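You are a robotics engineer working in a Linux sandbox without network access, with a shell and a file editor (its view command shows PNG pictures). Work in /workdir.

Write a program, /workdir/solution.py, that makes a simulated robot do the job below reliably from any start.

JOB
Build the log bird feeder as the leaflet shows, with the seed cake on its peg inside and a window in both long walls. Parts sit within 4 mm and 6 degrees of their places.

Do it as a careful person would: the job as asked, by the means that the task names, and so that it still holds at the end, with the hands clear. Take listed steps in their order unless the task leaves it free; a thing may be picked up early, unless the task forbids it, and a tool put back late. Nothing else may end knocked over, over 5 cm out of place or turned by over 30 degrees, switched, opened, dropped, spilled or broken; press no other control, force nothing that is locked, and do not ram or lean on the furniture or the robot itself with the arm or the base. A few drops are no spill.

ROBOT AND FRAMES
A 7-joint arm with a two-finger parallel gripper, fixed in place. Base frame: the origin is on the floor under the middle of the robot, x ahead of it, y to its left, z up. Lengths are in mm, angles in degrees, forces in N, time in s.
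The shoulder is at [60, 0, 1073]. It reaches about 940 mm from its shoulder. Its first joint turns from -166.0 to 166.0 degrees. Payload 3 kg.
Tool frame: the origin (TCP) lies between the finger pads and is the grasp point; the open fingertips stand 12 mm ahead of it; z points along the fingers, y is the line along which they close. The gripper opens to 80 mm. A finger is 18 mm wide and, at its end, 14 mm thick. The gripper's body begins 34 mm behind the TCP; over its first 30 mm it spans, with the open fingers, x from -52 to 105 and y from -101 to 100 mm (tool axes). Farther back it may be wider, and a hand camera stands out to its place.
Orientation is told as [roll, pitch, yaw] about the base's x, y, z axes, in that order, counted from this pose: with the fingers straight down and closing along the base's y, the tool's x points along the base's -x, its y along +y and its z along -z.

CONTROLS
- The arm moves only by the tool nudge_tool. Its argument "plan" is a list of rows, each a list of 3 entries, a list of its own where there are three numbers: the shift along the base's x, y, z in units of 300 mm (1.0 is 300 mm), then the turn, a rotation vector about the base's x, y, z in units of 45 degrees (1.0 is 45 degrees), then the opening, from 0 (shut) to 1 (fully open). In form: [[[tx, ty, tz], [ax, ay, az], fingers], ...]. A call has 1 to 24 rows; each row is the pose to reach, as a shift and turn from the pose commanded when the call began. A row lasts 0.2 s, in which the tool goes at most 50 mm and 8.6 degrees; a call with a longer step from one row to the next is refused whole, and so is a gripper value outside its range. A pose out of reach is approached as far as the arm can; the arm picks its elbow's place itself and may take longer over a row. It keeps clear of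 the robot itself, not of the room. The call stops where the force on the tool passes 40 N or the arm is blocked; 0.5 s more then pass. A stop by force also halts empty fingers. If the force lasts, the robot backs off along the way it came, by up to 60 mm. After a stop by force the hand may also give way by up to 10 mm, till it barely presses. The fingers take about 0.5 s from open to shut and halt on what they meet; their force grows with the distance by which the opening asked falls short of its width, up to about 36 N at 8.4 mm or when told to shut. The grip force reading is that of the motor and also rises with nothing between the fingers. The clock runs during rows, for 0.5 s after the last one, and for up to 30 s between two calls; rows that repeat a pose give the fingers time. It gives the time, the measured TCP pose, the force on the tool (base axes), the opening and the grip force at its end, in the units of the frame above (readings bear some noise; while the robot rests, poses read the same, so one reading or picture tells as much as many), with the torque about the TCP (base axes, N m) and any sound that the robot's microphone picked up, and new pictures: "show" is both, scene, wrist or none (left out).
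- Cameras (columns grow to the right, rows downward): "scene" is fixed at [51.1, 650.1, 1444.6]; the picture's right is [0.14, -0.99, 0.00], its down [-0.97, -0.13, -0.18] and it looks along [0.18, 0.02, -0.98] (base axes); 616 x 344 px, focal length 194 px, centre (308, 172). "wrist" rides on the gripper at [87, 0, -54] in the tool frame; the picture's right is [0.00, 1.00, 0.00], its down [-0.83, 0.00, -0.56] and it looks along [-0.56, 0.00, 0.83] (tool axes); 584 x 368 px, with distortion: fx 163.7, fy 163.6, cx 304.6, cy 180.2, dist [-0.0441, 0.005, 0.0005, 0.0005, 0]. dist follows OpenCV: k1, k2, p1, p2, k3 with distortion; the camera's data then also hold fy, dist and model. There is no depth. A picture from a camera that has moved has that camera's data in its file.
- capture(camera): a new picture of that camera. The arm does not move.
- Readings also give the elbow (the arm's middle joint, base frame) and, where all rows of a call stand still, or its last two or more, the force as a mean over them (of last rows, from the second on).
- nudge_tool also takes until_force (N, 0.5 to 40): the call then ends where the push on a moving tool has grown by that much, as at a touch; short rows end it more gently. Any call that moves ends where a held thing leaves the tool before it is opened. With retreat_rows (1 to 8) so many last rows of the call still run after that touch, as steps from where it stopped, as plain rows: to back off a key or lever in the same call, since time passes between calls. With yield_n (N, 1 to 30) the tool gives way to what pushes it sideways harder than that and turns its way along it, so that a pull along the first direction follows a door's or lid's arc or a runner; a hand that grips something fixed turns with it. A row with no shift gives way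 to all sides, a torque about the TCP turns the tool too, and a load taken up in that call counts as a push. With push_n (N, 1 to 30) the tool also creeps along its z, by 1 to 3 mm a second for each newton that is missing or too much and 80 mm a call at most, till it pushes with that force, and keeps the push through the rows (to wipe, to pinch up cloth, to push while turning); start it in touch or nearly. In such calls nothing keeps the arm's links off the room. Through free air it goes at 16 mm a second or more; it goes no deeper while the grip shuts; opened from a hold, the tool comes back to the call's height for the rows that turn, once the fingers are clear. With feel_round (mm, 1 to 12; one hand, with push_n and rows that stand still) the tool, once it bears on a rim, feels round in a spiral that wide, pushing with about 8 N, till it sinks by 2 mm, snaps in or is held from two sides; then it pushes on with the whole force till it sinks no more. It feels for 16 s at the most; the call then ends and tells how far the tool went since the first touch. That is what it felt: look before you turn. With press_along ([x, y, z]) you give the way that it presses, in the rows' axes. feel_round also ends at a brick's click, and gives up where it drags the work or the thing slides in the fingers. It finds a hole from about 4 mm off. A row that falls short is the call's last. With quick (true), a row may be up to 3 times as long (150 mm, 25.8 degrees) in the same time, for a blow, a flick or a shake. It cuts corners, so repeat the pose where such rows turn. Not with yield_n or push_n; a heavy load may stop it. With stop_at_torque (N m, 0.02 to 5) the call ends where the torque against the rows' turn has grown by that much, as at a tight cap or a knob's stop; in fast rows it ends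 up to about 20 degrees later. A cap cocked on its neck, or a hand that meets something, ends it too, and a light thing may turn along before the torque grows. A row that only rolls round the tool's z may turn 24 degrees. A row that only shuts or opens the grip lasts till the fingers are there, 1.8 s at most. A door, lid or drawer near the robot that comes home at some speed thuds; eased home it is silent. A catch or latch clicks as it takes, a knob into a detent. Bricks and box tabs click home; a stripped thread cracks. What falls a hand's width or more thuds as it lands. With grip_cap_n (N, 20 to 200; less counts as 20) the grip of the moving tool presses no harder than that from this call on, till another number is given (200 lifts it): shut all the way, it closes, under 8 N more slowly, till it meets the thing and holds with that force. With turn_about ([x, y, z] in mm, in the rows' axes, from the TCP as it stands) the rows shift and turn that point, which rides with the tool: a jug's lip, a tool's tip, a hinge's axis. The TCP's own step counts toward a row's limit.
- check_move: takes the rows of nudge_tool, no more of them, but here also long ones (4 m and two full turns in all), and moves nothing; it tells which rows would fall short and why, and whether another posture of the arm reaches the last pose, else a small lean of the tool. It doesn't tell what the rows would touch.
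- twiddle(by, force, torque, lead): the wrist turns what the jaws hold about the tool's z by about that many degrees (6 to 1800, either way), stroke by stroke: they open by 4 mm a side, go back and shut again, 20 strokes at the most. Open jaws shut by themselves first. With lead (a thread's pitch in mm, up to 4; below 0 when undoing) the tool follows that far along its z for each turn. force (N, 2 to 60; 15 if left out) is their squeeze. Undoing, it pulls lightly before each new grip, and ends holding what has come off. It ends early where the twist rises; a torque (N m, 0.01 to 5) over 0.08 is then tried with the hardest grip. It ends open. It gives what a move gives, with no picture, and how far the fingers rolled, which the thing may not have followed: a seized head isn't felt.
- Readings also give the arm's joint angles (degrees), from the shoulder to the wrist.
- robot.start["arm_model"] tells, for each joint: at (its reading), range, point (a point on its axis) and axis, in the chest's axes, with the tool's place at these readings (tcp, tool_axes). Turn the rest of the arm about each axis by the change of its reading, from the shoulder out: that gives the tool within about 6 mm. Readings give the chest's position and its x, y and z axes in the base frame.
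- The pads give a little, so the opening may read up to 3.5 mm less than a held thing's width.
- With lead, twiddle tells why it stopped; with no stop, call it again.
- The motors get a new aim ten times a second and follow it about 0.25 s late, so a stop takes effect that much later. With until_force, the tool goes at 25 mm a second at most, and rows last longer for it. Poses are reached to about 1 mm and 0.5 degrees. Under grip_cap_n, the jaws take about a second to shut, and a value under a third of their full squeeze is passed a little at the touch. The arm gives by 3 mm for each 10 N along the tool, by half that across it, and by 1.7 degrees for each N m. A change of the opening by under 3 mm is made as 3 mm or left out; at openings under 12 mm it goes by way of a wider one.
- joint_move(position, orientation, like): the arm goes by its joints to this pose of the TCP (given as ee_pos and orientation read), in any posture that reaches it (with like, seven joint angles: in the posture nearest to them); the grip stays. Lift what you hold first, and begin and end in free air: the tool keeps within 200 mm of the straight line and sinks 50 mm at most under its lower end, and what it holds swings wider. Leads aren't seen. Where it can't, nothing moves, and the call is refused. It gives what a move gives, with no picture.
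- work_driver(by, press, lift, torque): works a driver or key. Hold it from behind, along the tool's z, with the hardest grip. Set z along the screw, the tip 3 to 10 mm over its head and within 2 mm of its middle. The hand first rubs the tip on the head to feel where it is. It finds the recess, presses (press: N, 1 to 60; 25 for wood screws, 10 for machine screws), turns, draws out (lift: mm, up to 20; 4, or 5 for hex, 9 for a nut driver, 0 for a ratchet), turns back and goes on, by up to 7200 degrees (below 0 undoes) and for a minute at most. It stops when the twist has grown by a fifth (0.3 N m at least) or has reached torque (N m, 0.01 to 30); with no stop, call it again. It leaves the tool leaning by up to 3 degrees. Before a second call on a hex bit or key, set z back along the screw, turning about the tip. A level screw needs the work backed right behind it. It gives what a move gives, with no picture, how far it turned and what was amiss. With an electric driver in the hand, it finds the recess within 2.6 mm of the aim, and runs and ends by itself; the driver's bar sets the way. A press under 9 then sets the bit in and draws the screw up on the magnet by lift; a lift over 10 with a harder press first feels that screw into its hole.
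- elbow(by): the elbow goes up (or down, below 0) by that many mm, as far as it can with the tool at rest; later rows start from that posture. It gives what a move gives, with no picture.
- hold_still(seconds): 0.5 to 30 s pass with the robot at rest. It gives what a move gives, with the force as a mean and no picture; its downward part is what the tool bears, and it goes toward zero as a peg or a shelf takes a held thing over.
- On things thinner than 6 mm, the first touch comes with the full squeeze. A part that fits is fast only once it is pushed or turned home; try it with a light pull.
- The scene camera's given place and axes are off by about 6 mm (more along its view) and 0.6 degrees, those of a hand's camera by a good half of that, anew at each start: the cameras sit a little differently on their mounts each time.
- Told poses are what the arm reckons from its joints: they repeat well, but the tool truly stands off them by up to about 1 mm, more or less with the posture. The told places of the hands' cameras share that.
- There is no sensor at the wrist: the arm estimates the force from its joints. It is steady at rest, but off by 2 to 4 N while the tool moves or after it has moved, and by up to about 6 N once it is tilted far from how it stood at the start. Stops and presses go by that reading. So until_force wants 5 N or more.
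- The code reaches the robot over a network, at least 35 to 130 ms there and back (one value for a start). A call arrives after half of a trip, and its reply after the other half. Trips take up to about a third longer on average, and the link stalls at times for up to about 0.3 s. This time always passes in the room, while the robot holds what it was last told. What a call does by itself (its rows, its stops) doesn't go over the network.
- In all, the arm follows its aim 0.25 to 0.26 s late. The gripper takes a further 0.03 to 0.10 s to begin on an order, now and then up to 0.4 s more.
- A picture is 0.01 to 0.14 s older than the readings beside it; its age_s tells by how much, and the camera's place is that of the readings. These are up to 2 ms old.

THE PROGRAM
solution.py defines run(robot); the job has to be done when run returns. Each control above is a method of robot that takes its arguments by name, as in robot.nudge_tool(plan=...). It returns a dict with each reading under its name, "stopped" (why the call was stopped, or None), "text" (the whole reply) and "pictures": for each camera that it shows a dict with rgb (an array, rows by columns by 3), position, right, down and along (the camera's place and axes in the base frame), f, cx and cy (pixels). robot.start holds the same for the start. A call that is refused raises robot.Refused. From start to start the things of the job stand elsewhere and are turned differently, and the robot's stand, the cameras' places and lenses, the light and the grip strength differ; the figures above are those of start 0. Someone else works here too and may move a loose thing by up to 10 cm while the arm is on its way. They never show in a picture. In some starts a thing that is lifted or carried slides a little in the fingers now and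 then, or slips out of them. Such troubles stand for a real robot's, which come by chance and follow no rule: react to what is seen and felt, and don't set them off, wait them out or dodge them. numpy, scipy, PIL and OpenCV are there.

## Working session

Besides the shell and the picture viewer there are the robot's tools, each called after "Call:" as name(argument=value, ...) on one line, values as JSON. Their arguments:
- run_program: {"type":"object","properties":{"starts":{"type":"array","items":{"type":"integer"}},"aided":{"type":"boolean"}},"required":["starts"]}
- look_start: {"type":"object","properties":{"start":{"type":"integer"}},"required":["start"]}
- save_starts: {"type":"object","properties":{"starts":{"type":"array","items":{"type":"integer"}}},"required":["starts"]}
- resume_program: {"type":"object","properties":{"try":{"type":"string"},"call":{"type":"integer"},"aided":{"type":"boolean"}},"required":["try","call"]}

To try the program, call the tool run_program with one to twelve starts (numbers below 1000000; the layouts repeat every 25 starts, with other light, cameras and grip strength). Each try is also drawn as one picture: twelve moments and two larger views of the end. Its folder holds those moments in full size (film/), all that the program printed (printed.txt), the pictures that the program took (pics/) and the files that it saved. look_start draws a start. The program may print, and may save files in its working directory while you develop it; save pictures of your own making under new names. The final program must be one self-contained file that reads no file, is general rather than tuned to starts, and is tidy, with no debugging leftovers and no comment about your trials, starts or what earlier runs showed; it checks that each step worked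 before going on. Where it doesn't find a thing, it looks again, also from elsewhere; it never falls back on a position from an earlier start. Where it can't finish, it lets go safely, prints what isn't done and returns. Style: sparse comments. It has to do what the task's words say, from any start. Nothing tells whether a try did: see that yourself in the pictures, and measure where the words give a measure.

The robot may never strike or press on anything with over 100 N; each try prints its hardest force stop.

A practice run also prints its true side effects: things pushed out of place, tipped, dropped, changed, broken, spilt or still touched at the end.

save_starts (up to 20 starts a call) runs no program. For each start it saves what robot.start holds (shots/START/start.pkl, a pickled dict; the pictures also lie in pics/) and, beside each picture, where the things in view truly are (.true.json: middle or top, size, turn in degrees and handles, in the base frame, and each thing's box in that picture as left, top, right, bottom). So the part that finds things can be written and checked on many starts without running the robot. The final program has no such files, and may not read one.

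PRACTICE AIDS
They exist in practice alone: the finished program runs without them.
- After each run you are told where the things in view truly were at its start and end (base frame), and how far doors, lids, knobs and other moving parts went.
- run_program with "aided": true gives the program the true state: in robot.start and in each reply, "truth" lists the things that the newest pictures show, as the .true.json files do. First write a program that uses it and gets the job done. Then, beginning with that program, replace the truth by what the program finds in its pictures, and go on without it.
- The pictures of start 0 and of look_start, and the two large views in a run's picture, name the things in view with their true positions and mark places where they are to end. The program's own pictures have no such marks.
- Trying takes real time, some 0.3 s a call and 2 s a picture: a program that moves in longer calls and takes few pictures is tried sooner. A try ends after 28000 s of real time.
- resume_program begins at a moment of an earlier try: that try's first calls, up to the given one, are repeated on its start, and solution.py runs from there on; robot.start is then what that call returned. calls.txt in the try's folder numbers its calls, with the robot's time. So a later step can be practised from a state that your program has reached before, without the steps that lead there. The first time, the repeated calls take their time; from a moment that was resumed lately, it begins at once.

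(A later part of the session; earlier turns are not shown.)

```bash
cd /workdir; ls; ls src w; wc -l src/*; cat mk.sh
```

```text
__pycache__
mk.sh
pics
runs
shots
solution.py
src
start0
w
src:
a_shapes.py
b_vision.py
c_plan.py
d_arm.py
e_build.py

w:
a.png
arm0.py
b.pkl
b.png
b2.py
base.py
bund.py
det0.pkl
det1.pkl
det10.pkl
det11.pkl
det12.pkl
det13.pkl
det14.pkl
det15.pkl
det16.pkl
det17.pkl
det18.pkl
det19.pkl
det2.pkl
det20.pkl
det21.pkl
det22.pkl
det23.pkl
det24.pkl
det3.pkl
det5.pkl
det6.pkl
det7.pkl
det8.pkl
det9.pkl
dev.py
exp1.py
exp2.py
geo.py
h1.py
hooks.py
leaf0.pkl
leaf1.pkl
leaf10.pkl
leaf11.pkl
leaf12.pkl
leaf13.pkl
leaf14.pkl
leaf15.pkl
leaf16.pkl
leaf17.pkl
leaf18.pkl
leaf19.pkl
leaf2.pkl
leaf20.pkl
leaf21.pkl
leaf22.pkl
leaf23.pkl
leaf24.pkl
leaf3.pkl
leaf5.pkl
leaf6.pkl
leaf7.pkl
leaf8.pkl
leaf9.pkl
m0.png
m1.png
m2.png
m3.png
m4.png
meas.py
mont.py
mos.py
mos2.py
o1.txt
o2.txt
sh.py
stats.py
t1.py
t2.py
t3.py
t4.py
t5.py
v1.py
v2.py
v3.py
v4.py
  224 src/a_shapes.py
  438 src/b_vision.py
  234 src/c_plan.py
   70 src/d_arm.py
  320 src/e_build.py
 1286 total
#!/bin/bash
cd /workdir; if [ "$1" = final ]; then cat src/[a-y]_*.py > solution.py; else cat src/[a-y]_*.py w/dev.py > solution.py; fi; python3 -m py_compile solution.py && wc -l solution.py
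```

```bash
cd /workdir; cat src/a_shapes.py src/d_arm.py
```

```text
"""Builds the log bird feeder in the leaflet's order, guided by the hand camera. Units: mm, degrees, N."""
import functools
import itertools
from collections import namedtuple

import cv2
import numpy as np
from scipy.spatial.transform import Rotation

X, Y, Z = np.eye(3)


# ---------------------------------------------------------------- poses

def shift(x=0.0, y=0.0, z=0.0):
    pose = np.eye(4)
    pose[:3, 3] = x, y, z
    return pose


def turn(axis, angle=1.0):
    pose = np.eye(4)
    pose[:3, :3] = Rotation.from_rotvec(np.asarray(axis, float) * angle, degrees=True).as_matrix()
    return pose


def inv(pose):
    out = np.eye(4)
    out[:3, :3] = pose[:3, :3].T
    out[:3, 3] = -pose[:3, 3] @ pose[:3, :3]
    return out


def apply(pose, points):
    return np.asarray(points, float) @ pose[:3, :3].T + pose[:3, 3]


def gap(start, goal):
    """Shift and rotation vector from one pose to another, in base axes."""
    rotvec = Rotation.from_matrix(goal[:3, :3] @ start[:3, :3].T).as_rotvec(degrees=True)
    return goal[:3, 3] - start[:3, 3], rotvec


def moved(pose, step, rotvec=(0, 0, 0)):
    out = pose.copy()
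    out[:3, :3] = turn(rotvec)[:3, :3] @ pose[:3, :3]
    out[:3, 3] += step
    return out


def norm(v):
    return np.linalg.norm(v, axis=-1)


def wrap(angle, period=360):
    return (angle + period / 2) % period - period / 2


def heading(v):
    return np.degrees(np.arctan2(v[1], v[0]))


# ---------------------------------------------------------------- solids, as lists of bounding planes

def plane(normal, point):
    normal = np.array(normal, float) / norm(normal)
    return [*normal, normal @ point]


def box(xs, ys, zs):
    return [side for axis, span in zip((X, Y, Z), (xs, ys, zs))
            for side in ([*-axis, -min(span)], [*axis, max(span)])]


def cone(x, y, zs, radius, top=None, sides=18):
    lean = 0 if top is None else (radius - top) / (zs[1] - zs[0])
    ring = [np.array([np.cos(a), np.sin(a), 0]) for a in np.arange(sides) * 2 * np.pi / sides]
    return [[0, 0, -1, -zs[0]], [0, 0, 1, zs[1]]] + [plane(d + lean * Z, d * radius + (x, y, zs[0])) for d in ring]


def log_solids(length, notch, window=0, y=0.0, z=12.0, sides=(1, -1)):
    """An octagonal log with its axis at (y, z); `window` is the side that is cut out, 1 for the top."""
    half, ys = length / 2, (y - 9, y + 9)
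    bevels = [plane((0, a, b), (0, y + 4.5 * a, z + 12 * b)) for a in (1, -1) for b in (1, -1)]
    ramp = lambda d: [plane((-d * 13.4, 0, 7.2 * window), (d * 27, 0, z - 1.4 * window))]
    core = (z - 6 * window, z - 1.4 * window) if window else (z - 6 if -1 in sides else z - 1, z + 6)
    solids = [box((-half, half), ys, core)]
    for s in sides:
        zs = (z + 6 * s, z + 12 * s)
        solids += [box((d * (notch + 9.5), d * half), ys, zs) + bevels for d in (1, -1)]
        if s == window:
            solids += [box((0, d * (notch - 9.5)), ys, zs) + bevels + ramp(d) for d in (1, -1)]
            solids += [box((0, d * half), ys, (z - 1.4 * s, z + 6 * s)) + ramp(d) for d in (1, -1)]
        else:
            solids.append(box((9.5 - notch, notch - 9.5), ys, zs) + bevels)
    return solids


def feet(half, notch, width, depth):
    spans = ((-half, -notch - 9.8), (9.8 - notch, notch - 9.8), (notch + 9.8, half))
    return [box(xs, (-width, width), (0, depth)) for xs in spans]


class Shape:
    """A union of coloured convex solids, with sample points on its edges and faces."""

    def __init__(self, *groups, rings=(), spacing=3.0):
        self.solids = [np.array(s, float) for _, solids in groups for s in solids]
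        hues = [hue for hue, solids in groups for _ in solids]
        edges, faces, corners, skin = [], [], [], []
        for planes, hue in zip(self.solids, hues):
            ends = []
            for i, j, a, b in self.segments(planes):
                ends += [a, b]
                count = max(1, round(norm(b - a) / spacing))
                along = (b - a) / norm(b - a)
                points = a + np.outer((np.arange(count) + 0.5) / count, b - a)
                edges += [(p, along, planes[i, :3], planes[j, :3]) for p in points[self.creased(points, planes[i, :3], along)]]
            corners += ends
            faces += [(p, side[:3], hue) for side in planes for p in self.face_points(planes, side, np.array(ends), 7, 14)]
            skin += [self.face_points(planes, side, np.array(ends), spacing, 200) for side in planes]
        for centre, radius in rings:
            for a in np.arange(12) * np.pi / 6:
                out = np.array([np.cos(a), np.sin(a), 0])
                edges.append((centre + radius * out, np.cross(Z, out), Z, -out))
        self.points, self.along, self.left, self.right = (np.array(column) for column in zip(*edges))
        self.rounded = (self.left * self.right).sum(1) > 0.92
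        self.spots, self.normals, self.hues = (np.array(column) for column in zip(*faces))
        self.corners = np.unique(np.round(corners, 2), axis=0)
        self.skin = np.vstack(skin + [self.points, self.corners]).astype(np.float32)
        self.low, self.high = self.corners.min(0), self.corners.max(0)
        self.middle = (self.low + self.high) / 2
        self.radius = norm(self.corners - self.middle).max()

    @staticmethod
    def segments(planes):
        for i, j in itertools.combinations(range(len(planes)), 2):
            along = np.cross(planes[i, :3], planes[j, :3])
            if norm(along) < 1e-6:
                continue
            along /= norm(along)
            point = np.linalg.solve([planes[i, :3], planes[j, :3], along], [planes[i, 3], planes[j, 3], 0])
            room, rate = planes[:, 3] - planes[:, :3] @ point, planes[:, :3] @ along
            if (room[abs(rate) < 1e-9] < -1e-6).any():
                continue
            first, last = (room[rate < -1e-9] / rate[rate < -1e-9]).max(), (room[rate > 1e-9] / rate[rate > 1e-9]).min()
            if last - first > 0.4:
                yield i, j, point + first * along, point + last * along

    def creased(self, points, normal, along):
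        angles = (np.arange(48) + 0.5) * np.pi / 24
        circle = np.outer(np.cos(angles), normal) + np.outer(np.sin(angles), np.cross(along, normal))
        filled = (self.distance(points[:, None] + 0.15 * circle) < 1e-6).mean(1)
        return (abs(filled - 0.5) > 0.03) & (filled < 0.97)

    def face_points(self, planes, side, corners, spacing, most):
        corners = corners[abs(corners @ side[:3] - side[3]) < 1e-4]
        if len(corners) < 3:
            return np.zeros((0, 3))
        u = np.cross(side[:3], Y if abs(side[0]) > 0.9 else X)
        axes = np.array([u, np.cross(side[:3], u)]) / norm(u)
        flat = corners @ axes.T
        ticks = [a + (b - a) * (np.arange(n) + 0.5) / n
                 for a, b in zip(flat.min(0), flat.max(0)) for n in [int(np.clip((b - a) / spacing, 1, most))]]
        points = np.array(list(itertools.product(*ticks))) @ axes + side[:3] * side[3]
        points = points[(points @ planes[:, :3].T < planes[:, 3] + 1e-4).all(1)]
        return points[self.distance(points + 0.3 * side[:3]) > 0]

    def distance(self, points):
        """A lower bound of the distance to the shape; below zero inside it."""
        return np.min([(points @ planes[:, :3].T - planes[:, 3]).max(-1) for planes in self.solids], axis=0)

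    def hides(self, points, eye):
        hidden = np.zeros(len(points), bool)
        rays = eye - points
        rays[abs(rays) < 1e-9] = 1e-9
        a, b = (self.low - points) / rays, (self.high - points) / rays
        near = np.nonzero(np.maximum(np.minimum(a, b).max(1), 0) <= np.maximum(a, b).min(1) + 1e-6)[0]
        points, rays = points[near], rays[near] / norm(rays[near])[:, None]
        for planes in self.solids if len(near) else ():
            rate = rays @ planes[:, :3].T
            reach = (planes[:, 3] - 0.03 - points @ planes[:, :3].T) / np.where(abs(rate) < 1e-9, 1e-9, rate)
            enter, leave = np.where(rate < -1e-9, reach, -1e9).max(1), np.where(rate > -1e-9, reach, 1e9).min(1)
            hidden[near] |= (enter < leave) & (leave > 0.4)
        return hidden


# ---------------------------------------------------------------- the kit

PALE, BOARD, RUST, DARK, SEED, RED, GREEN, MAT, PAPER = range(9)
SLOPE = 24.0


def gable_solids():
    solids = feet(82.8, 58, 9, 6)
    for d in (1, -1):
        roof = [plane((d * np.tan(np.radians(SLOPE)), 0, 1), (d * 82.8, 0, 15.6))]
        solids += [box((0, d * 82.8), (-9, 9), (6, 35.6)) + roof, box((d * 7.6, d * 82.8), (-9, 9), (35.6, 60)) + roof]
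    return solids


def roof_solids():
    spans = ((-81.8, -48.35), (-39.65, 39.65), (48.35, 81.8))
    return ([box(xs, (-52.8, -20.4), (0, 6.5)) for xs in [(-81.8, 81.8)]] + [box(xs, (-20.4, -8.8), (0, 6.5)) for xs in spans]
            + [box((-81.8, 81.8), (-8.8, 52.8), (0, 6.5))])


# Each part has x along its length and its origin under its middle; the floor's is under the cake's peg.
SHAPES = {
    "floor": Shape((BOARD, [box((-90, 90), (-105, 75), (0, 14.9))]),
                   (RUST, [s for y in (44, -44) for s in log_solids(166, 58, y=y, z=16, sides=(1,))]),
                   (PALE, [cone(0, 0, (14.9, 34.5), 3.9)] + [cone(x, -88, (14.9, 26.7), 2.9) for x in (40, -40)])),
    "cake": Shape((SEED, [cone(0, 0, (0, 23.5), 24.8, sides=30)]), rings=[(z * Z, 5.3) for z in (0, 23.5)]),
    "short log": Shape((PALE, log_solids(138, 44))),
    "notch-up log": Shape((RUST, log_solids(166, 58, window=1))),
    "notch-down log": Shape((RUST, log_solids(166, 58, window=-1))),
    "perch": Shape((GREEN, [s for x in (40, -40) for s in (cone(x, 0, (0, 31.8), 7.9), cone(x, 0, (31.8, 34.9), 7.9, 4.9))]
                    + [box((-40, 40), (-4.8, 4.8), (18.6, 28.6))])),
    "gable": Shape((RUST, gable_solids()), (PALE, [cone(x, 0, (30, 47.6), 3) for x in (45, -45)])),
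    "ridge": Shape((RED, feet(85.5, 44, 6.8, 7.6) + [box((-85.5, 85.5), (-6.8, 6.8), (7.6, 39.6))])),
    "roof half": Shape((DARK, roof_solids()), (PALE, [box((-81.3, 81.3), (11.3, 22.6), (6.5, 19.4))])),
    "leaflet": Shape((PAPER, [box((-210, 210), (0, 300), (5, 265))
                              + [plane((0, d * 3 ** 0.5, 1), (0, 150, 264.8)) for d in (1, -1)]]), spacing=4),
}


# ---------------------------------------------------------------- the arm

def polar(pose):
    roll, pitch, _ = Rotation.from_matrix((pose @ DOWN)[:3, :3]).as_euler("xyz", degrees=True)
    offset = pose[:3, 3] - SHOULDER
    return np.array([norm(offset[:2]), heading(offset), pose[2, 3], twist(pose), pitch, roll])


def from_polar(radius, azimuth, height, yaw=0, pitch=0, roll=0):
    return (shift(*SHOULDER[:2], height) @ turn(Z, azimuth) @ shift(radius)
            @ turn(Z, yaw) @ turn(Y, pitch) @ turn(X, roll) @ DOWN)


def arc(start, goal, pull=0):
    """Poses on a way round the shoulder, pulled towards it in the middle."""
    a, b = polar(start), polar(goal)
    count = int(max(norm(start[:3, 3] - goal[:3, 3]) / 25, abs(b - a)[3:].sum() / 7, pull / 10, 1)) + 1
    steps = [a + (b - a) * t - (pull * np.sin(np.pi * t), 0, 0, 0, 0, 0) for t in np.linspace(0, 1, count + 1)]
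    return np.array([from_polar(max(step[0], min(a[0], b[0], 360)), *step[1:]) for step in steps])


class Arm:
    """Keeps track of the commanded pose; poses are those that the hand camera's place implies."""

    def __init__(self, robot):
        self.robot, self.mount, self.offset, self.opening = robot, np.eye(4), np.zeros(3), 80.0
        self.read(robot.start)
        self.aim = self.pose.copy()

    def read(self, reply):
        roll, pitch, yaw = reply["orientation"]
        self.pose = shift(*self.offset + reply["ee_pos"]) @ turn(Z, yaw) @ turn(Y, pitch) @ turn(X, roll) @ DOWN
        self.width, self.stopped = reply["width"], reply["stopped"]

    def run(self, poses, **options):
        """One call through these poses; False if it was stopped."""
        plan = [[(step / 300).tolist(), (rotvec / 45).tolist(), self.opening / 80]
                for step, rotvec in (gap(self.aim, pose) for pose in poses)]
        self.read(self.robot.nudge_tool(plan=plan, **options))
        line, swing = gap(self.aim, poses[-1])
        miss, tilt = gap(poses[-1], self.pose)
        if self.stopped and "until_force" in options and norm(line) > 0.5:
            share = np.clip(1 + miss @ line / (line @ line), 0, 1)
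            self.aim = moved(self.aim, share * line, share * swing)
        else:
            self.aim = self.pose.copy() if self.stopped or norm(miss) > 5 or norm(tilt) > 3 else poses[-1]
        return not self.stopped

    def move(self, *goals, pace=45.0, **options):
        poses = []
        for start, goal in zip((self.aim,) + goals, goals):
            step, rotvec = gap(start, goal)
            count = int(np.ceil(max(norm(step) / pace, norm(rotvec) / 8, 1)))
            poses += [moved(start, step * k / count, rotvec * k / count) for k in range(1, count + 1)]
        return all(self.run(poses[k:k + 20], **options) for k in range(0, len(poses), 20))

    def rise(self, height, **options):
        return self.move(moved(self.aim, height * Z), **options)

    def grip(self, opening, **options):
        self.opening = min(opening, 80.0)
        self.run([self.aim] * 3, **options)

    def look(self):
        view = View(self.robot.capture(camera="wrist")["pictures"]["wrist"], self.pose, self.width, self.mount)
        change = view.tool[:3, 3] - self.pose[:3, 3]
        self.offset, self.aim, self.pose = self.offset + change, moved(self.aim, change), view.tool
        return view
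```

```bash
cd /workdir; cat src/b_vision.py
```

```text
# ---------------------------------------------------------------- pictures

CAMERA = np.array([86.6, 0, -53.7])


def finger_solids(width, pad=0.0):
    solids = []
    for d in (1, -1):
        inner = width / 2 - pad
        outer = width / 2 + pad
        solids.append(box((-9 - pad, 9 + pad), (d * inner, d * (outer + 14.5)), (-6.5 - pad, 12 + pad)))
        solids.append(box((-10 - pad, 10 + pad), (d * (inner + 4), d * (outer + 26.5)), (-36, -5))
                      + [plane((0, d * 18, 11), (0, d * (outer + 15.5), -6))])
    return solids


class Blocker(Shape):
    """A shape that only ever stands in the way."""

    def __init__(self, solids, low, high):
        self.solids, self.low, self.high = [np.array(s, float) for s in solids], np.array(low), np.array(high)


class View:
    """A picture of the hand camera; `mount` holds the shared correction of the camera's place."""

    def __init__(self, picture, tool, width, mount):
        self.picture, self.mount = picture, mount
        axes = np.array([picture[k] for k in ("right", "down", "along")]).T
        self.told = shift(*picture["position"])
        self.told[:3, :3] = Rotation.from_matrix(axes).as_matrix()
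        self.tool = moved(tool, self.told[:3, 3] - apply(tool, CAMERA))
        rgb = cv2.GaussianBlur(picture["rgb"].astype(np.float32), (0, 0), 0.6)
        self.rgb = rgb
        self.tones = np.dstack([rgb.mean(2) * 0.8, rgb[..., 0] - rgb[..., 2], rgb[..., 0] - rgb[..., 1]])
        self.hand = Blocker(finger_solids(width, 1.5) + [box((-24, 24), (-110, 110), (-100, -33))],
                            (-25, -110, -100), (25, 110, 15))

    @property
    def pose(self):
        return self.told @ self.mount

    @property
    def eye(self):
        return self.pose[:3, 3]

    def project(self, points):
        p = self.picture
        local = apply(inv(self.pose), points)
        depth = np.maximum(local[..., 2], 1e-3)
        x, y = np.clip(local[..., 0] / depth, -3, 3), np.clip(local[..., 1] / depth, -3, 3)
        k1, k2, p1, p2, k3 = p.get("dist", np.zeros(5))
        r2 = x * x + y * y
        scale = 1 + r2 * (k1 + r2 * (k2 + r2 * k3))
        return np.stack([(x * scale + 2 * p1 * x * y + p2 * (r2 + 2 * x * x)) * p["f"] + p["cx"],
                         (y * scale + p1 * (r2 + 2 * y * y) + 2 * p2 * x * y) * p.get("fy", p["f"]) + p["cy"]], -1)

    def framed(self, pixels, border=5):
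        rows, columns = self.rgb.shape[:2]
        return ((pixels > border) & (pixels < np.array([columns, rows]) - 1 - border)).all(-1)

    def sees(self, points, bodies=()):
        """Which points lie in the picture, hidden neither by the hand nor by the bodies."""
        seen = np.nonzero(self.framed(self.project(points)))[0]
        for shape, pose in [(self.hand, self.tool)] + [(b.shape, b.pose) for b in bodies]:
            back = inv(pose)
            seen = seen[~shape.hides(apply(back, points[seen]), apply(back, self.eye))]
        return seen

    def sample(self, image, pixels, how=cv2.INTER_LINEAR):
        pixels = pixels.astype(np.float32)
        return cv2.remap(image, pixels[..., 0], pixels[..., 1], how)

    def edge_strength(self, pixels, normals, reach):
        """The picture's gradient across each edge point, in half pixels out to `reach`."""
        steps = np.arange(-np.ceil(reach) - 1, np.ceil(reach) + 1.1, 0.5)
        line = pixels[:, None] + steps[:, None] * normals[:, None]
        side = 0.8 * normals[:, None, ::-1] * (1, -1)
        profile = sum(self.sample(self.tones, line + d * side, cv2.INTER_CUBIC) for d in (1, -1)) / 2
        return steps[1:-1], norm(profile[:, 2:] - profile[:, :-2])

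    def find_edges(self, pixels, normals, reach):
        steps, strength = self.edge_strength(pixels, normals, reach)
        inner = strength[:, 1:-1]
        peaks = np.where((inner >= strength[:, :-2]) & (inner > strength[:, 2:]), inner, 0)
        best = (np.sqrt(peaks) * np.exp(-(steps[1:-1] / reach) ** 2)).argmax(1)
        rows = np.arange(len(best))
        a, b, c = (strength[rows, best + k] for k in range(3))
        return steps[best + 1] + 0.5 * np.clip(0.5 * (a - c) / np.minimum(a - 2 * b + c, -1e-6), -1, 1), peaks[rows, best]


class Part:
    def __init__(self, kind, pose):
        self.kind, self.pose, self.score = kind, pose, 0.0
        self.step = self.slot = None

    @property
    def shape(self):
        return SHAPES[self.kind]

    @property
    def middle(self):
        return apply(self.pose, self.shape.middle)

    @property
    def skin(self):
        return apply(self.pose, self.shape.skin)

    def near(self, others, margin=60):
        return [o for o in others if o is not self and norm(o.middle - self.middle) < o.shape.radius + self.shape.radius + margin]


def visible_edges(part, view, others):
    shape = part.shape
    towards = apply(inv(part.pose), view.eye) - shape.points
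    outline = ((shape.left * towards).sum(1) > 0) != ((shape.right * towards).sum(1) > 0)
    chosen = np.nonzero(outline | ~shape.rounded)[0]
    return chosen[view.sees(apply(part.pose, shape.points[chosen]), [part] + part.near(others))]


def edge_geometry(part, view, chosen):
    """Edge points, their pixels and normals in the picture, and pixels moved per mm along each base axis."""
    points = apply(part.pose, part.shape.points[chosen])
    pixels = view.project(points)
    rates = (view.project(points[:, None] + 0.05 * np.eye(3)) - pixels[:, None]) / 0.05
    along = np.einsum("na,nab->nb", part.shape.along[chosen] @ part.pose[:3, :3].T, rates)
    normals = along[:, ::-1] * (-1, 1) / (norm(along)[:, None] + 1e-9)
    return points, pixels, normals, np.einsum("nab,nb->na", rates, normals)


def edge_terms(part, view, chosen, reach):
    points, pixels, normals, rates = edge_geometry(part, view, chosen)
    error, strength = view.find_edges(pixels, normals, reach)
    weight = np.minimum(strength / 14, 1) ** 2 * np.maximum(1 - (error / reach) ** 2, 0) ** 2 / (1 + (error / (0.35 * reach)) ** 2)
    return points, rates, error, weight


def twist_rates(points, rates, centre):
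    return np.hstack([rates, np.radians(np.cross(points - centre, rates))])


FLAT = np.array([20, 20, 1e-3, 1e-3, 1e-3, 20])


def fit(parts, views, others=(), reaches=(4, 3, 2, 1.5), slack=FLAT, axes=np.eye(3)):
    """Moves the parts as one onto their edges in the pictures; `slack` is their freedom along and about `axes`."""
    basis = np.kron(np.eye(2), axes)
    stiffness = basis @ np.diag(1 / np.asarray(slack, float) ** 2) @ basis.T
    total = np.zeros(6)
    for i, reach in enumerate(reaches):
        if i == 0 or reach >= 3 and len(parts) == 1 or i == len(reaches) - 2:
            seen = [(part, view, visible_edges(part, view, [*parts, *others])) for part in parts for view in views]
        lhs, rhs, middle = stiffness.copy(), -stiffness @ total, parts[0].middle
        for part, view, chosen in seen:
            if len(chosen):
                points, rates, error, weight = edge_terms(part, view, chosen, reach)
                jacobian = twist_rates(points, rates, middle)
                lhs += jacobian.T @ (jacobian * weight[:, None])
                rhs += jacobian.T @ (weight * error)
        step = np.linalg.solve(lhs, rhs)
        total += step
        for part in parts:
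            part.pose = shift(*middle + step[:3]) @ turn(step[3:]) @ shift(*-middle) @ part.pose


def calibrate(parts, views, table, reaches):
    """Fits the camera's mount, the table's height and the parts lying on it together; returns that height."""
    mount = views[0].mount
    for i, reach in enumerate(reaches):
        if i % 2 == 0:
            seen = [(k, view, visible_edges(part, view, parts)) for k, part in enumerate(parts) for view in views
                    if norm(part.middle - view.eye) < 2.2 * (view.eye[2] - table)]
        size = 7 + 3 * len(parts)
        lhs, rhs = np.eye(size) * 0.01, np.zeros(size)
        prior = np.array([0.3, 0.3, 0.3, 20, 20, 20])
        lhs[:6, :6] += np.diag(prior)
        rhs[:6] -= prior * np.concatenate(gap(np.eye(4), mount))
        for k, view, chosen in seen:
            if len(chosen):
                points, rates, error, weight = edge_terms(parts[k], view, chosen, reach)
                camera = -twist_rates(points, rates, view.eye) @ np.kron(np.eye(2), view.pose[:3, :3])
                jacobian = np.hstack([camera, twist_rates(points, rates, parts[k].middle)[:, [2, 0, 1, 5]]])
                index = np.r_[:7, 7 + 3 * k:10 + 3 * k]
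                lhs[np.ix_(index, index)] += jacobian.T @ (jacobian * weight[:, None])
                rhs[index] += jacobian.T @ (weight * error)
        step = np.linalg.solve(lhs, rhs)
        mount[:] = mount @ shift(*step[:3]) @ turn(step[3:6])
        table += step[6]
        for part, (dx, dy, yaw) in zip(parts, step[7:].reshape(-1, 3)):
            middle = part.middle
            part.pose = shift(*middle + (dx, dy, step[6])) @ turn(Z, yaw) @ shift(*-middle) @ part.pose
    return table


# ---------------------------------------------------------------- finding parts

# Hue and its tolerance, then the ranges of saturation and of brightness, all relative to the table's mat.
HUES = {PALE: (57, 9, (0.33, 1.2), (-0.5, 1)), BOARD: (56, 9, (0.36, 1.2), (-0.6, 0.6)), RUST: (42, 9, (0.42, 1.6), (-1.6, 0.35)),
        DARK: (42, 20, (0.15, 0.5), (-1.5, -0.1)), SEED: (66, 10, (0.22, 0.8), (-0.3, 1)), RED: (4, 18, (0.5, 3), (-2.5, 0)),
        GREEN: (130, 35, (0.25, 2), (-2, 0.2)), MAT: (0, 1e4, (-1, 0.03), (-1, 1)), PAPER: (50, 25, (0.14, 0.3), (0, 1))}
CELL = 3.0


def tint(rgb, mat):
    logs = np.log(np.maximum(rgb, 4) / mat).astype(np.float32)
    red, blue = logs[..., 0] - logs[..., 1], logs[..., 2] - logs[..., 1]
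    return np.degrees(np.arctan2(-blue, red)), np.hypot(red, blue), logs[..., 1]


def likeness(tints, hue):
    angle, saturation, brightness = tints
    centre, spread, (dull, vivid), (dim, bright) = HUES[hue]
    outside = (np.maximum(np.maximum(dull - saturation, saturation - vivid), 0) / 0.07) ** 2
    outside += (np.maximum(np.maximum(dim - brightness, brightness - bright), 0) / 0.2) ** 2
    return np.exp(-outside - (wrap(angle - centre) / spread) ** 4 / 2)


def resting(kind, roll):
    """The part's pose when it lies at the origin, rolled about its length."""
    pose = turn(X, roll)
    corners = apply(pose, SHAPES[kind].corners)
    middle = apply(pose, SHAPES[kind].middle)
    return shift(-middle[0], -middle[1], -corners[:, 2].min()) @ pose


class Mosaic:
    """The table from above, put together from the views that look at each spot most steeply."""

    def __init__(self, views, low, high, height, cell=CELL):
        self.low, self.cell = np.array(low, float), cell
        x, y = np.meshgrid(*(np.arange(a, b, cell) for a, b in zip(low, high)))
        self.points = np.dstack([x, y, np.full(x.shape, height)])
        self.layers = [self.layer(view) for view in views]
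        total = sum(steep ** 14 for _, steep in self.layers) + 1e-20
        self.rgb = sum(rgb * (steep ** 14 / total)[..., None] for rgb, steep in self.layers)
        self.steepness = np.max([steep for _, steep in self.layers], axis=0)

    def layer(self, view):
        pixels = view.project(self.points)
        fingertips = view.project(apply(view.tool, (11, 0, 14)))[1] - 4
        rays = view.eye - self.points
        return view.sample(view.rgb, pixels), rays[..., 2] / norm(rays) * (view.framed(pixels, 2) & (pixels[..., 1] < fingertips))

    def covered(self, parts, margin):
        """The cells within `margin` of the parts' outlines."""
        mask = np.zeros(self.rgb.shape[:2], np.uint8)
        for part in parts:
            corners = (apply(part.pose, part.shape.corners)[:, :2] - self.low) / self.cell
            cv2.fillConvexPoly(mask, cv2.convexHull(np.round(corners * 16).astype(np.int32)), 1, shift=4)
        return cv2.distanceTransform(1 - mask, cv2.DIST_L2, 5) * self.cell <= margin

    def cells(self, points):
        index = np.round((np.asarray(points)[..., :2] - self.low) / self.cell).astype(int)
        return np.clip(index[..., 1], 0, len(self.rgb) - 1), np.clip(index[..., 0], 0, self.rgb.shape[1] - 1)


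def footprint_kernels(shape, pose):
    """For each colour of the part's top, a kernel that rewards it inside and punishes it around."""
    half = int(shape.radius / CELL) + 5
    top = np.full((2 * half + 1,) * 2, -1)
    spots = apply(pose, shape.spots)
    upward = np.nonzero(shape.normals @ pose[2, :3] > 0.3)[0]
    for k in upward[np.argsort(spots[upward, 2])]:
        column, row = np.round(spots[k, :2] / CELL).astype(int) + half
        top[row - 1:row + 2, column - 1:column + 2] = shape.hues[k]
    outline = cv2.convexHull(np.round((apply(pose, shape.corners)[:, :2] / CELL + half) * 16).astype(np.int32))
    body = cv2.fillConvexPoly(np.zeros(top.shape, np.uint8), outline, 1, shift=4)
    ring = (cv2.dilate(body, np.ones((7, 7))) - cv2.dilate(body, np.ones((3, 3)))).astype(np.float32)
    ring[:, ~body.any(0)] *= body.sum(1).max() / body.sum(0).max() / 2 + 0.5
    kernels = {hue: ((top == hue) & (body > 0)).astype(np.float32) for hue in set(top[body > 0]) - {-1}}
    kernels = {hue: k for hue, k in kernels.items() if k.sum() > 0.08 * body.sum()}
    main = max(kernels, key=lambda hue: kernels[hue].sum())
    kernels = {hue: k / k.sum() / len(kernels) for hue, k in kernels.items()}
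    kernels[main] -= 0.7 * ring / ring.sum()
    return kernels


def best_matches(mosaic, maps, kernels, yaws, count, apart, least=0.3):
    best, best_yaw = np.full(mosaic.rgb.shape[:2], -1, np.float32), np.zeros(mosaic.rgb.shape[:2])
    for yaw in yaws:
        score = 0
        for hue, kernel in kernels.items():
            spin = cv2.getRotationMatrix2D((len(kernel) // 2,) * 2, -float(yaw), 1)
            score = score + cv2.filter2D(maps[hue], -1, cv2.warpAffine(kernel, spin, kernel.shape), borderType=cv2.BORDER_CONSTANT)
        best_yaw[score > best] = yaw
        best = np.maximum(best, score)
    for _ in range(count):
        cell = np.unravel_index(best.argmax(), best.shape)
        if best[cell] < least:
            return
        yield mosaic.points[cell][:2], best_yaw[cell]
        offset = (mosaic.points - mosaic.points[cell]) @ turn(Z, best_yaw[cell])[:3, :3]
        best[(abs(offset[..., 0]) < apart[0]) & (abs(offset[..., 1]) < apart[1])] = -1


def evidence(part, views, others, mat):
    """From 0 to 1: the share of edges found in the least supported direction, times the share of right colour."""
    found, expected, colour = np.zeros((3, 3)), np.eye(3) * 1e-3, []
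    for view in views:
        chosen = visible_edges(part, view, others)
        if len(chosen) < 10:
            continue
        points, pixels, normals, rates = edge_geometry(part, view, chosen)
        error, strength = view.find_edges(pixels, normals, 2)
        jacobian = twist_rates(points, rates, part.middle)[:, [0, 1, 5 if part.kind != "cake" else 2]]
        jacobian /= np.median(norm(rates))
        expected += jacobian.T @ jacobian
        found += jacobian.T @ (jacobian * (np.clip(strength / 4 - 0.5, 0, 1) * np.exp(-(error / 0.9) ** 2))[:, None])
        spots = apply(part.pose, part.shape.spots)
        towards = view.eye - spots
        facing = np.nonzero((part.shape.normals @ part.pose[:3, :3].T * towards).sum(1) > 0.4 * norm(towards))[0]
        facing = facing[view.sees(spots[facing], [part] + part.near(others))]
        if len(facing):
            tints = tint(view.sample(view.rgb, view.project(spots[facing])[None])[0], mat)
            colour += [likeness(tints, hue)[part.shape.hues[facing] == hue] for hue in set(part.shape.hues[facing])]
    if not colour:
        return 0.0
    shares = np.linalg.eigvals(np.linalg.solve(expected, found)).real
    return float((shares.min() + shares.mean()) / 2 * np.concatenate(colour).mean())


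def nearest_views(views, point, count):
    views = [v for v in views if len(v.sees(point + 20 * np.array([X, -X, Y, -Y]))) > 2]
    return sorted(views, key=lambda v: norm(v.eye - point))[:count]


def overlap(a, b):
    return bool(a.near([b], 0)) and (b.shape.distance(apply(inv(b.pose) @ a.pose, a.shape.spots)) < 1.5).mean() > 0.08


def settle(part, views, others, mat, coarse=4):
    """Fits a part that lies on the table to the nearest views and scores it."""
    close = nearest_views(views, part.middle, 3)
    scale = max([1] + [300 / norm(v.eye - part.middle) for v in close])
    fit([part], close, others, (coarse * scale, 0.75 * coarse * scale, 3, 2, 1.5))
    part.score = evidence(part, close, others, mat)
    return part


def guesses(family, spot, yaw, table):
    for kind, roll in family:
        for flip in (0, 180) if kind in ("floor", "roof half") or roll == 90 else (0,):
            yield Part(kind, shift(spot[0], spot[1], table) @ turn(Z, yaw + flip) @ resting(kind, roll))


def identify(part, family, views, others, table, mat):
    """The member of the family that fits best where this part lies."""
    tried = [settle(p, views, others, mat, 3) for p in guesses(family, part.middle, heading(part.pose[:, 0]), table)]
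    return max(tried, key=lambda p: p.score)


def detect(family, count, views, low, high, table, mat, known=(), least=0.2):
    """Finds up to `count` parts on the table; a family lists look-alikes as (kind, roll)."""
    found = []
    for kind, roll in family:
        shape, rest = SHAPES[kind], resting(kind, roll)
        extent = np.ptp(apply(rest, shape.corners), axis=0)
        mosaic = Mosaic(views, low, high, table + (10 if kind == "roof half" else min(0.7 * extent[2], 24)))
        kernels, tints, unclaimed = footprint_kernels(shape, rest), tint(mosaic.rgb, mat), ~mosaic.covered(known, 3)
        maps = {hue: likeness(tints, hue) * unclaimed for hue in kernels}
        yaws = [0] if (kind, roll) == ("cake", 0) else np.arange(0, 360 if kind in ("floor", "roof half") or roll == 90 else 180, 4)
        for spot, yaw in best_matches(mosaic, maps, kernels, yaws, 2 * count + 2, extent * (0.5, 0.8, 0)):
            found += [settle(p, views, known, mat) for p in guesses([(kind, roll)], spot, yaw, table)]
    chosen = []
    for part in sorted(found, key=lambda p: -p.score):
        if part.score > least / 2 and not any(overlap(part, p) or overlap(p, part) for p in chosen + list(known)):
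            chosen.append(part)
    for k, part in enumerate(chosen):
        chosen[k] = identify(part, family, views, chosen[:k] + chosen[k + 1:] + list(known), table, mat)
    return sorted((p for p in chosen if p.score > least), key=lambda p: -p.score)[:count]


def find_leaflet(views, low, high, table, mat, facing):
    """The leaflet stands like a tent; it is found by its lower edge on the mat."""
    mosaic = Mosaic(views, low, high, table + 5)
    maps = {hue: likeness(tint(mosaic.rgb, mat), hue) for hue in (PAPER, MAT)}
    x, y = np.meshgrid(*[np.arange(-80, 81) * CELL] * 2)
    sheet = (abs(x) < 210) & (y > 0) & (y < 40)
    around = (abs(x) < 235) & (y > -20) & (y < 40) & ~sheet
    sheet, around = np.float32(sheet / sheet.sum()), np.float32(around / around.sum())
    kernels = {PAPER: sheet - around, MAT: around - sheet}
    for spot, yaw in best_matches(mosaic, maps, kernels, facing - 90 + np.arange(-60, 61, 2), 1, (0, 0), 0.9):
        leaflet = Part("leaflet", shift(*spot, table) @ turn(Z, yaw))
        fit([leaflet], sorted(views, key=lambda v: norm(v.eye - leaflet.pose[:3, 3]))[:5], reaches=(6, 4, 3, 2))
        return leaflet
    return None


class Ground:
    """The extent of the mat, and points that outline unknown things on it."""

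    def __init__(self, views, low, high, table, mat, known):
        self.mosaic = Mosaic(views, low, high, table, 6.0)
        claimed = np.any([self.mosaic.covered([p], np.clip(0.6 * p.shape.high[2], 12, 30)) for p in known], axis=0)
        bare = (likeness(tint(self.mosaic.rgb, mat), MAT) > 0.5) & (self.mosaic.steepness > 0.6)
        _, labels = cv2.connectedComponents(cv2.erode(np.uint8(bare), np.ones((3, 3))))
        beside = labels[self.mosaic.covered(known[:1], 60) & (labels > 0)]
        outline = cv2.convexHull(cv2.findNonZero(np.uint8(labels == np.bincount(beside, minlength=2).argmax())))
        self.mat = cv2.fillConvexPoly(np.zeros_like(labels, np.uint8), outline, 1) > 0
        heights, misfits = np.r_[8:80:8, 80:280:20], []
        solid = unknown = self.mat & ~claimed
        for height in heights:
            layers = Mosaic(views, low, high, table + height, 6.0).layers
            colours, seen = np.log(np.array([rgb for rgb, _ in layers]) + 10), np.array([steep > 0.45 for _, steep in layers])
            solid = solid & ~(np.array([likeness(tint(rgb, mat), MAT) > 0.5 for rgb, _ in layers]) & seen).any(0)
            unknown = solid if height == heights[0] else unknown
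            colours -= (colours * seen[..., None]).sum(0) / (seen.sum(0)[..., None] + 1e-6)
            spread = ((norm(colours) * seen).sum(0) + 0.05) / np.maximum(seen.sum(0) - 1, 0.1)
            misfits.append(np.where(solid, cv2.blur(np.minimum(spread, 0.4) * unknown, (7, 7)), np.inf))
        tops = cv2.dilate(np.float32(heights[np.argmin(misfits, axis=0)] * unknown), np.ones((3, 3)))
        self.clutter = self.mosaic.points[unknown] + np.outer(tops[unknown] + 8, Z)

    def holds(self, points):
        return self.mat[self.mosaic.cells(points)].all(-1)


def table_height(views, low, high):
    """The height at which the views agree best on the wooden things."""
    def agreement(height):
        mosaic = Mosaic(views, low, high, height, 8.0)
        seen = np.array([steep > 0.6 for _, steep in mosaic.layers])
        warm = np.array([np.clip((rgb[..., 0] - rgb[..., 2]) / (rgb[..., 0] + 20) - 0.2, 0, 0.2) for rgb, _ in mosaic.layers]) * seen
        pairs = warm.sum(0) ** 2 - (warm ** 2).sum(0)
        return pairs.sum() / (((warm ** 2).sum(0) * (seen.sum(0) - 1)).sum() + 1e-6)

    rough = max(np.arange(560, views[0].eye[2] - 150, 20), key=agreement)
    return max(rough + np.arange(-16, 17, 4), key=agreement) - 12


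def mat_colour(mosaic):
    """The colour of the plain surface around the wooden things."""
    rgb = mosaic.rgb
    warmth = (rgb[..., 0] - rgb[..., 2]) / (rgb[..., 0] + 20)
    around = cv2.blur((warmth > 0.3).astype(np.float32), (int(120 / mosaic.cell),) * 2) > 0.15
    plain = rgb[around & (abs(warmth) < 0.12) & (mosaic.steepness > 0.6)]
    return np.median(plain[plain[:, 1] > np.percentile(plain[:, 1], 30)], axis=0)
```

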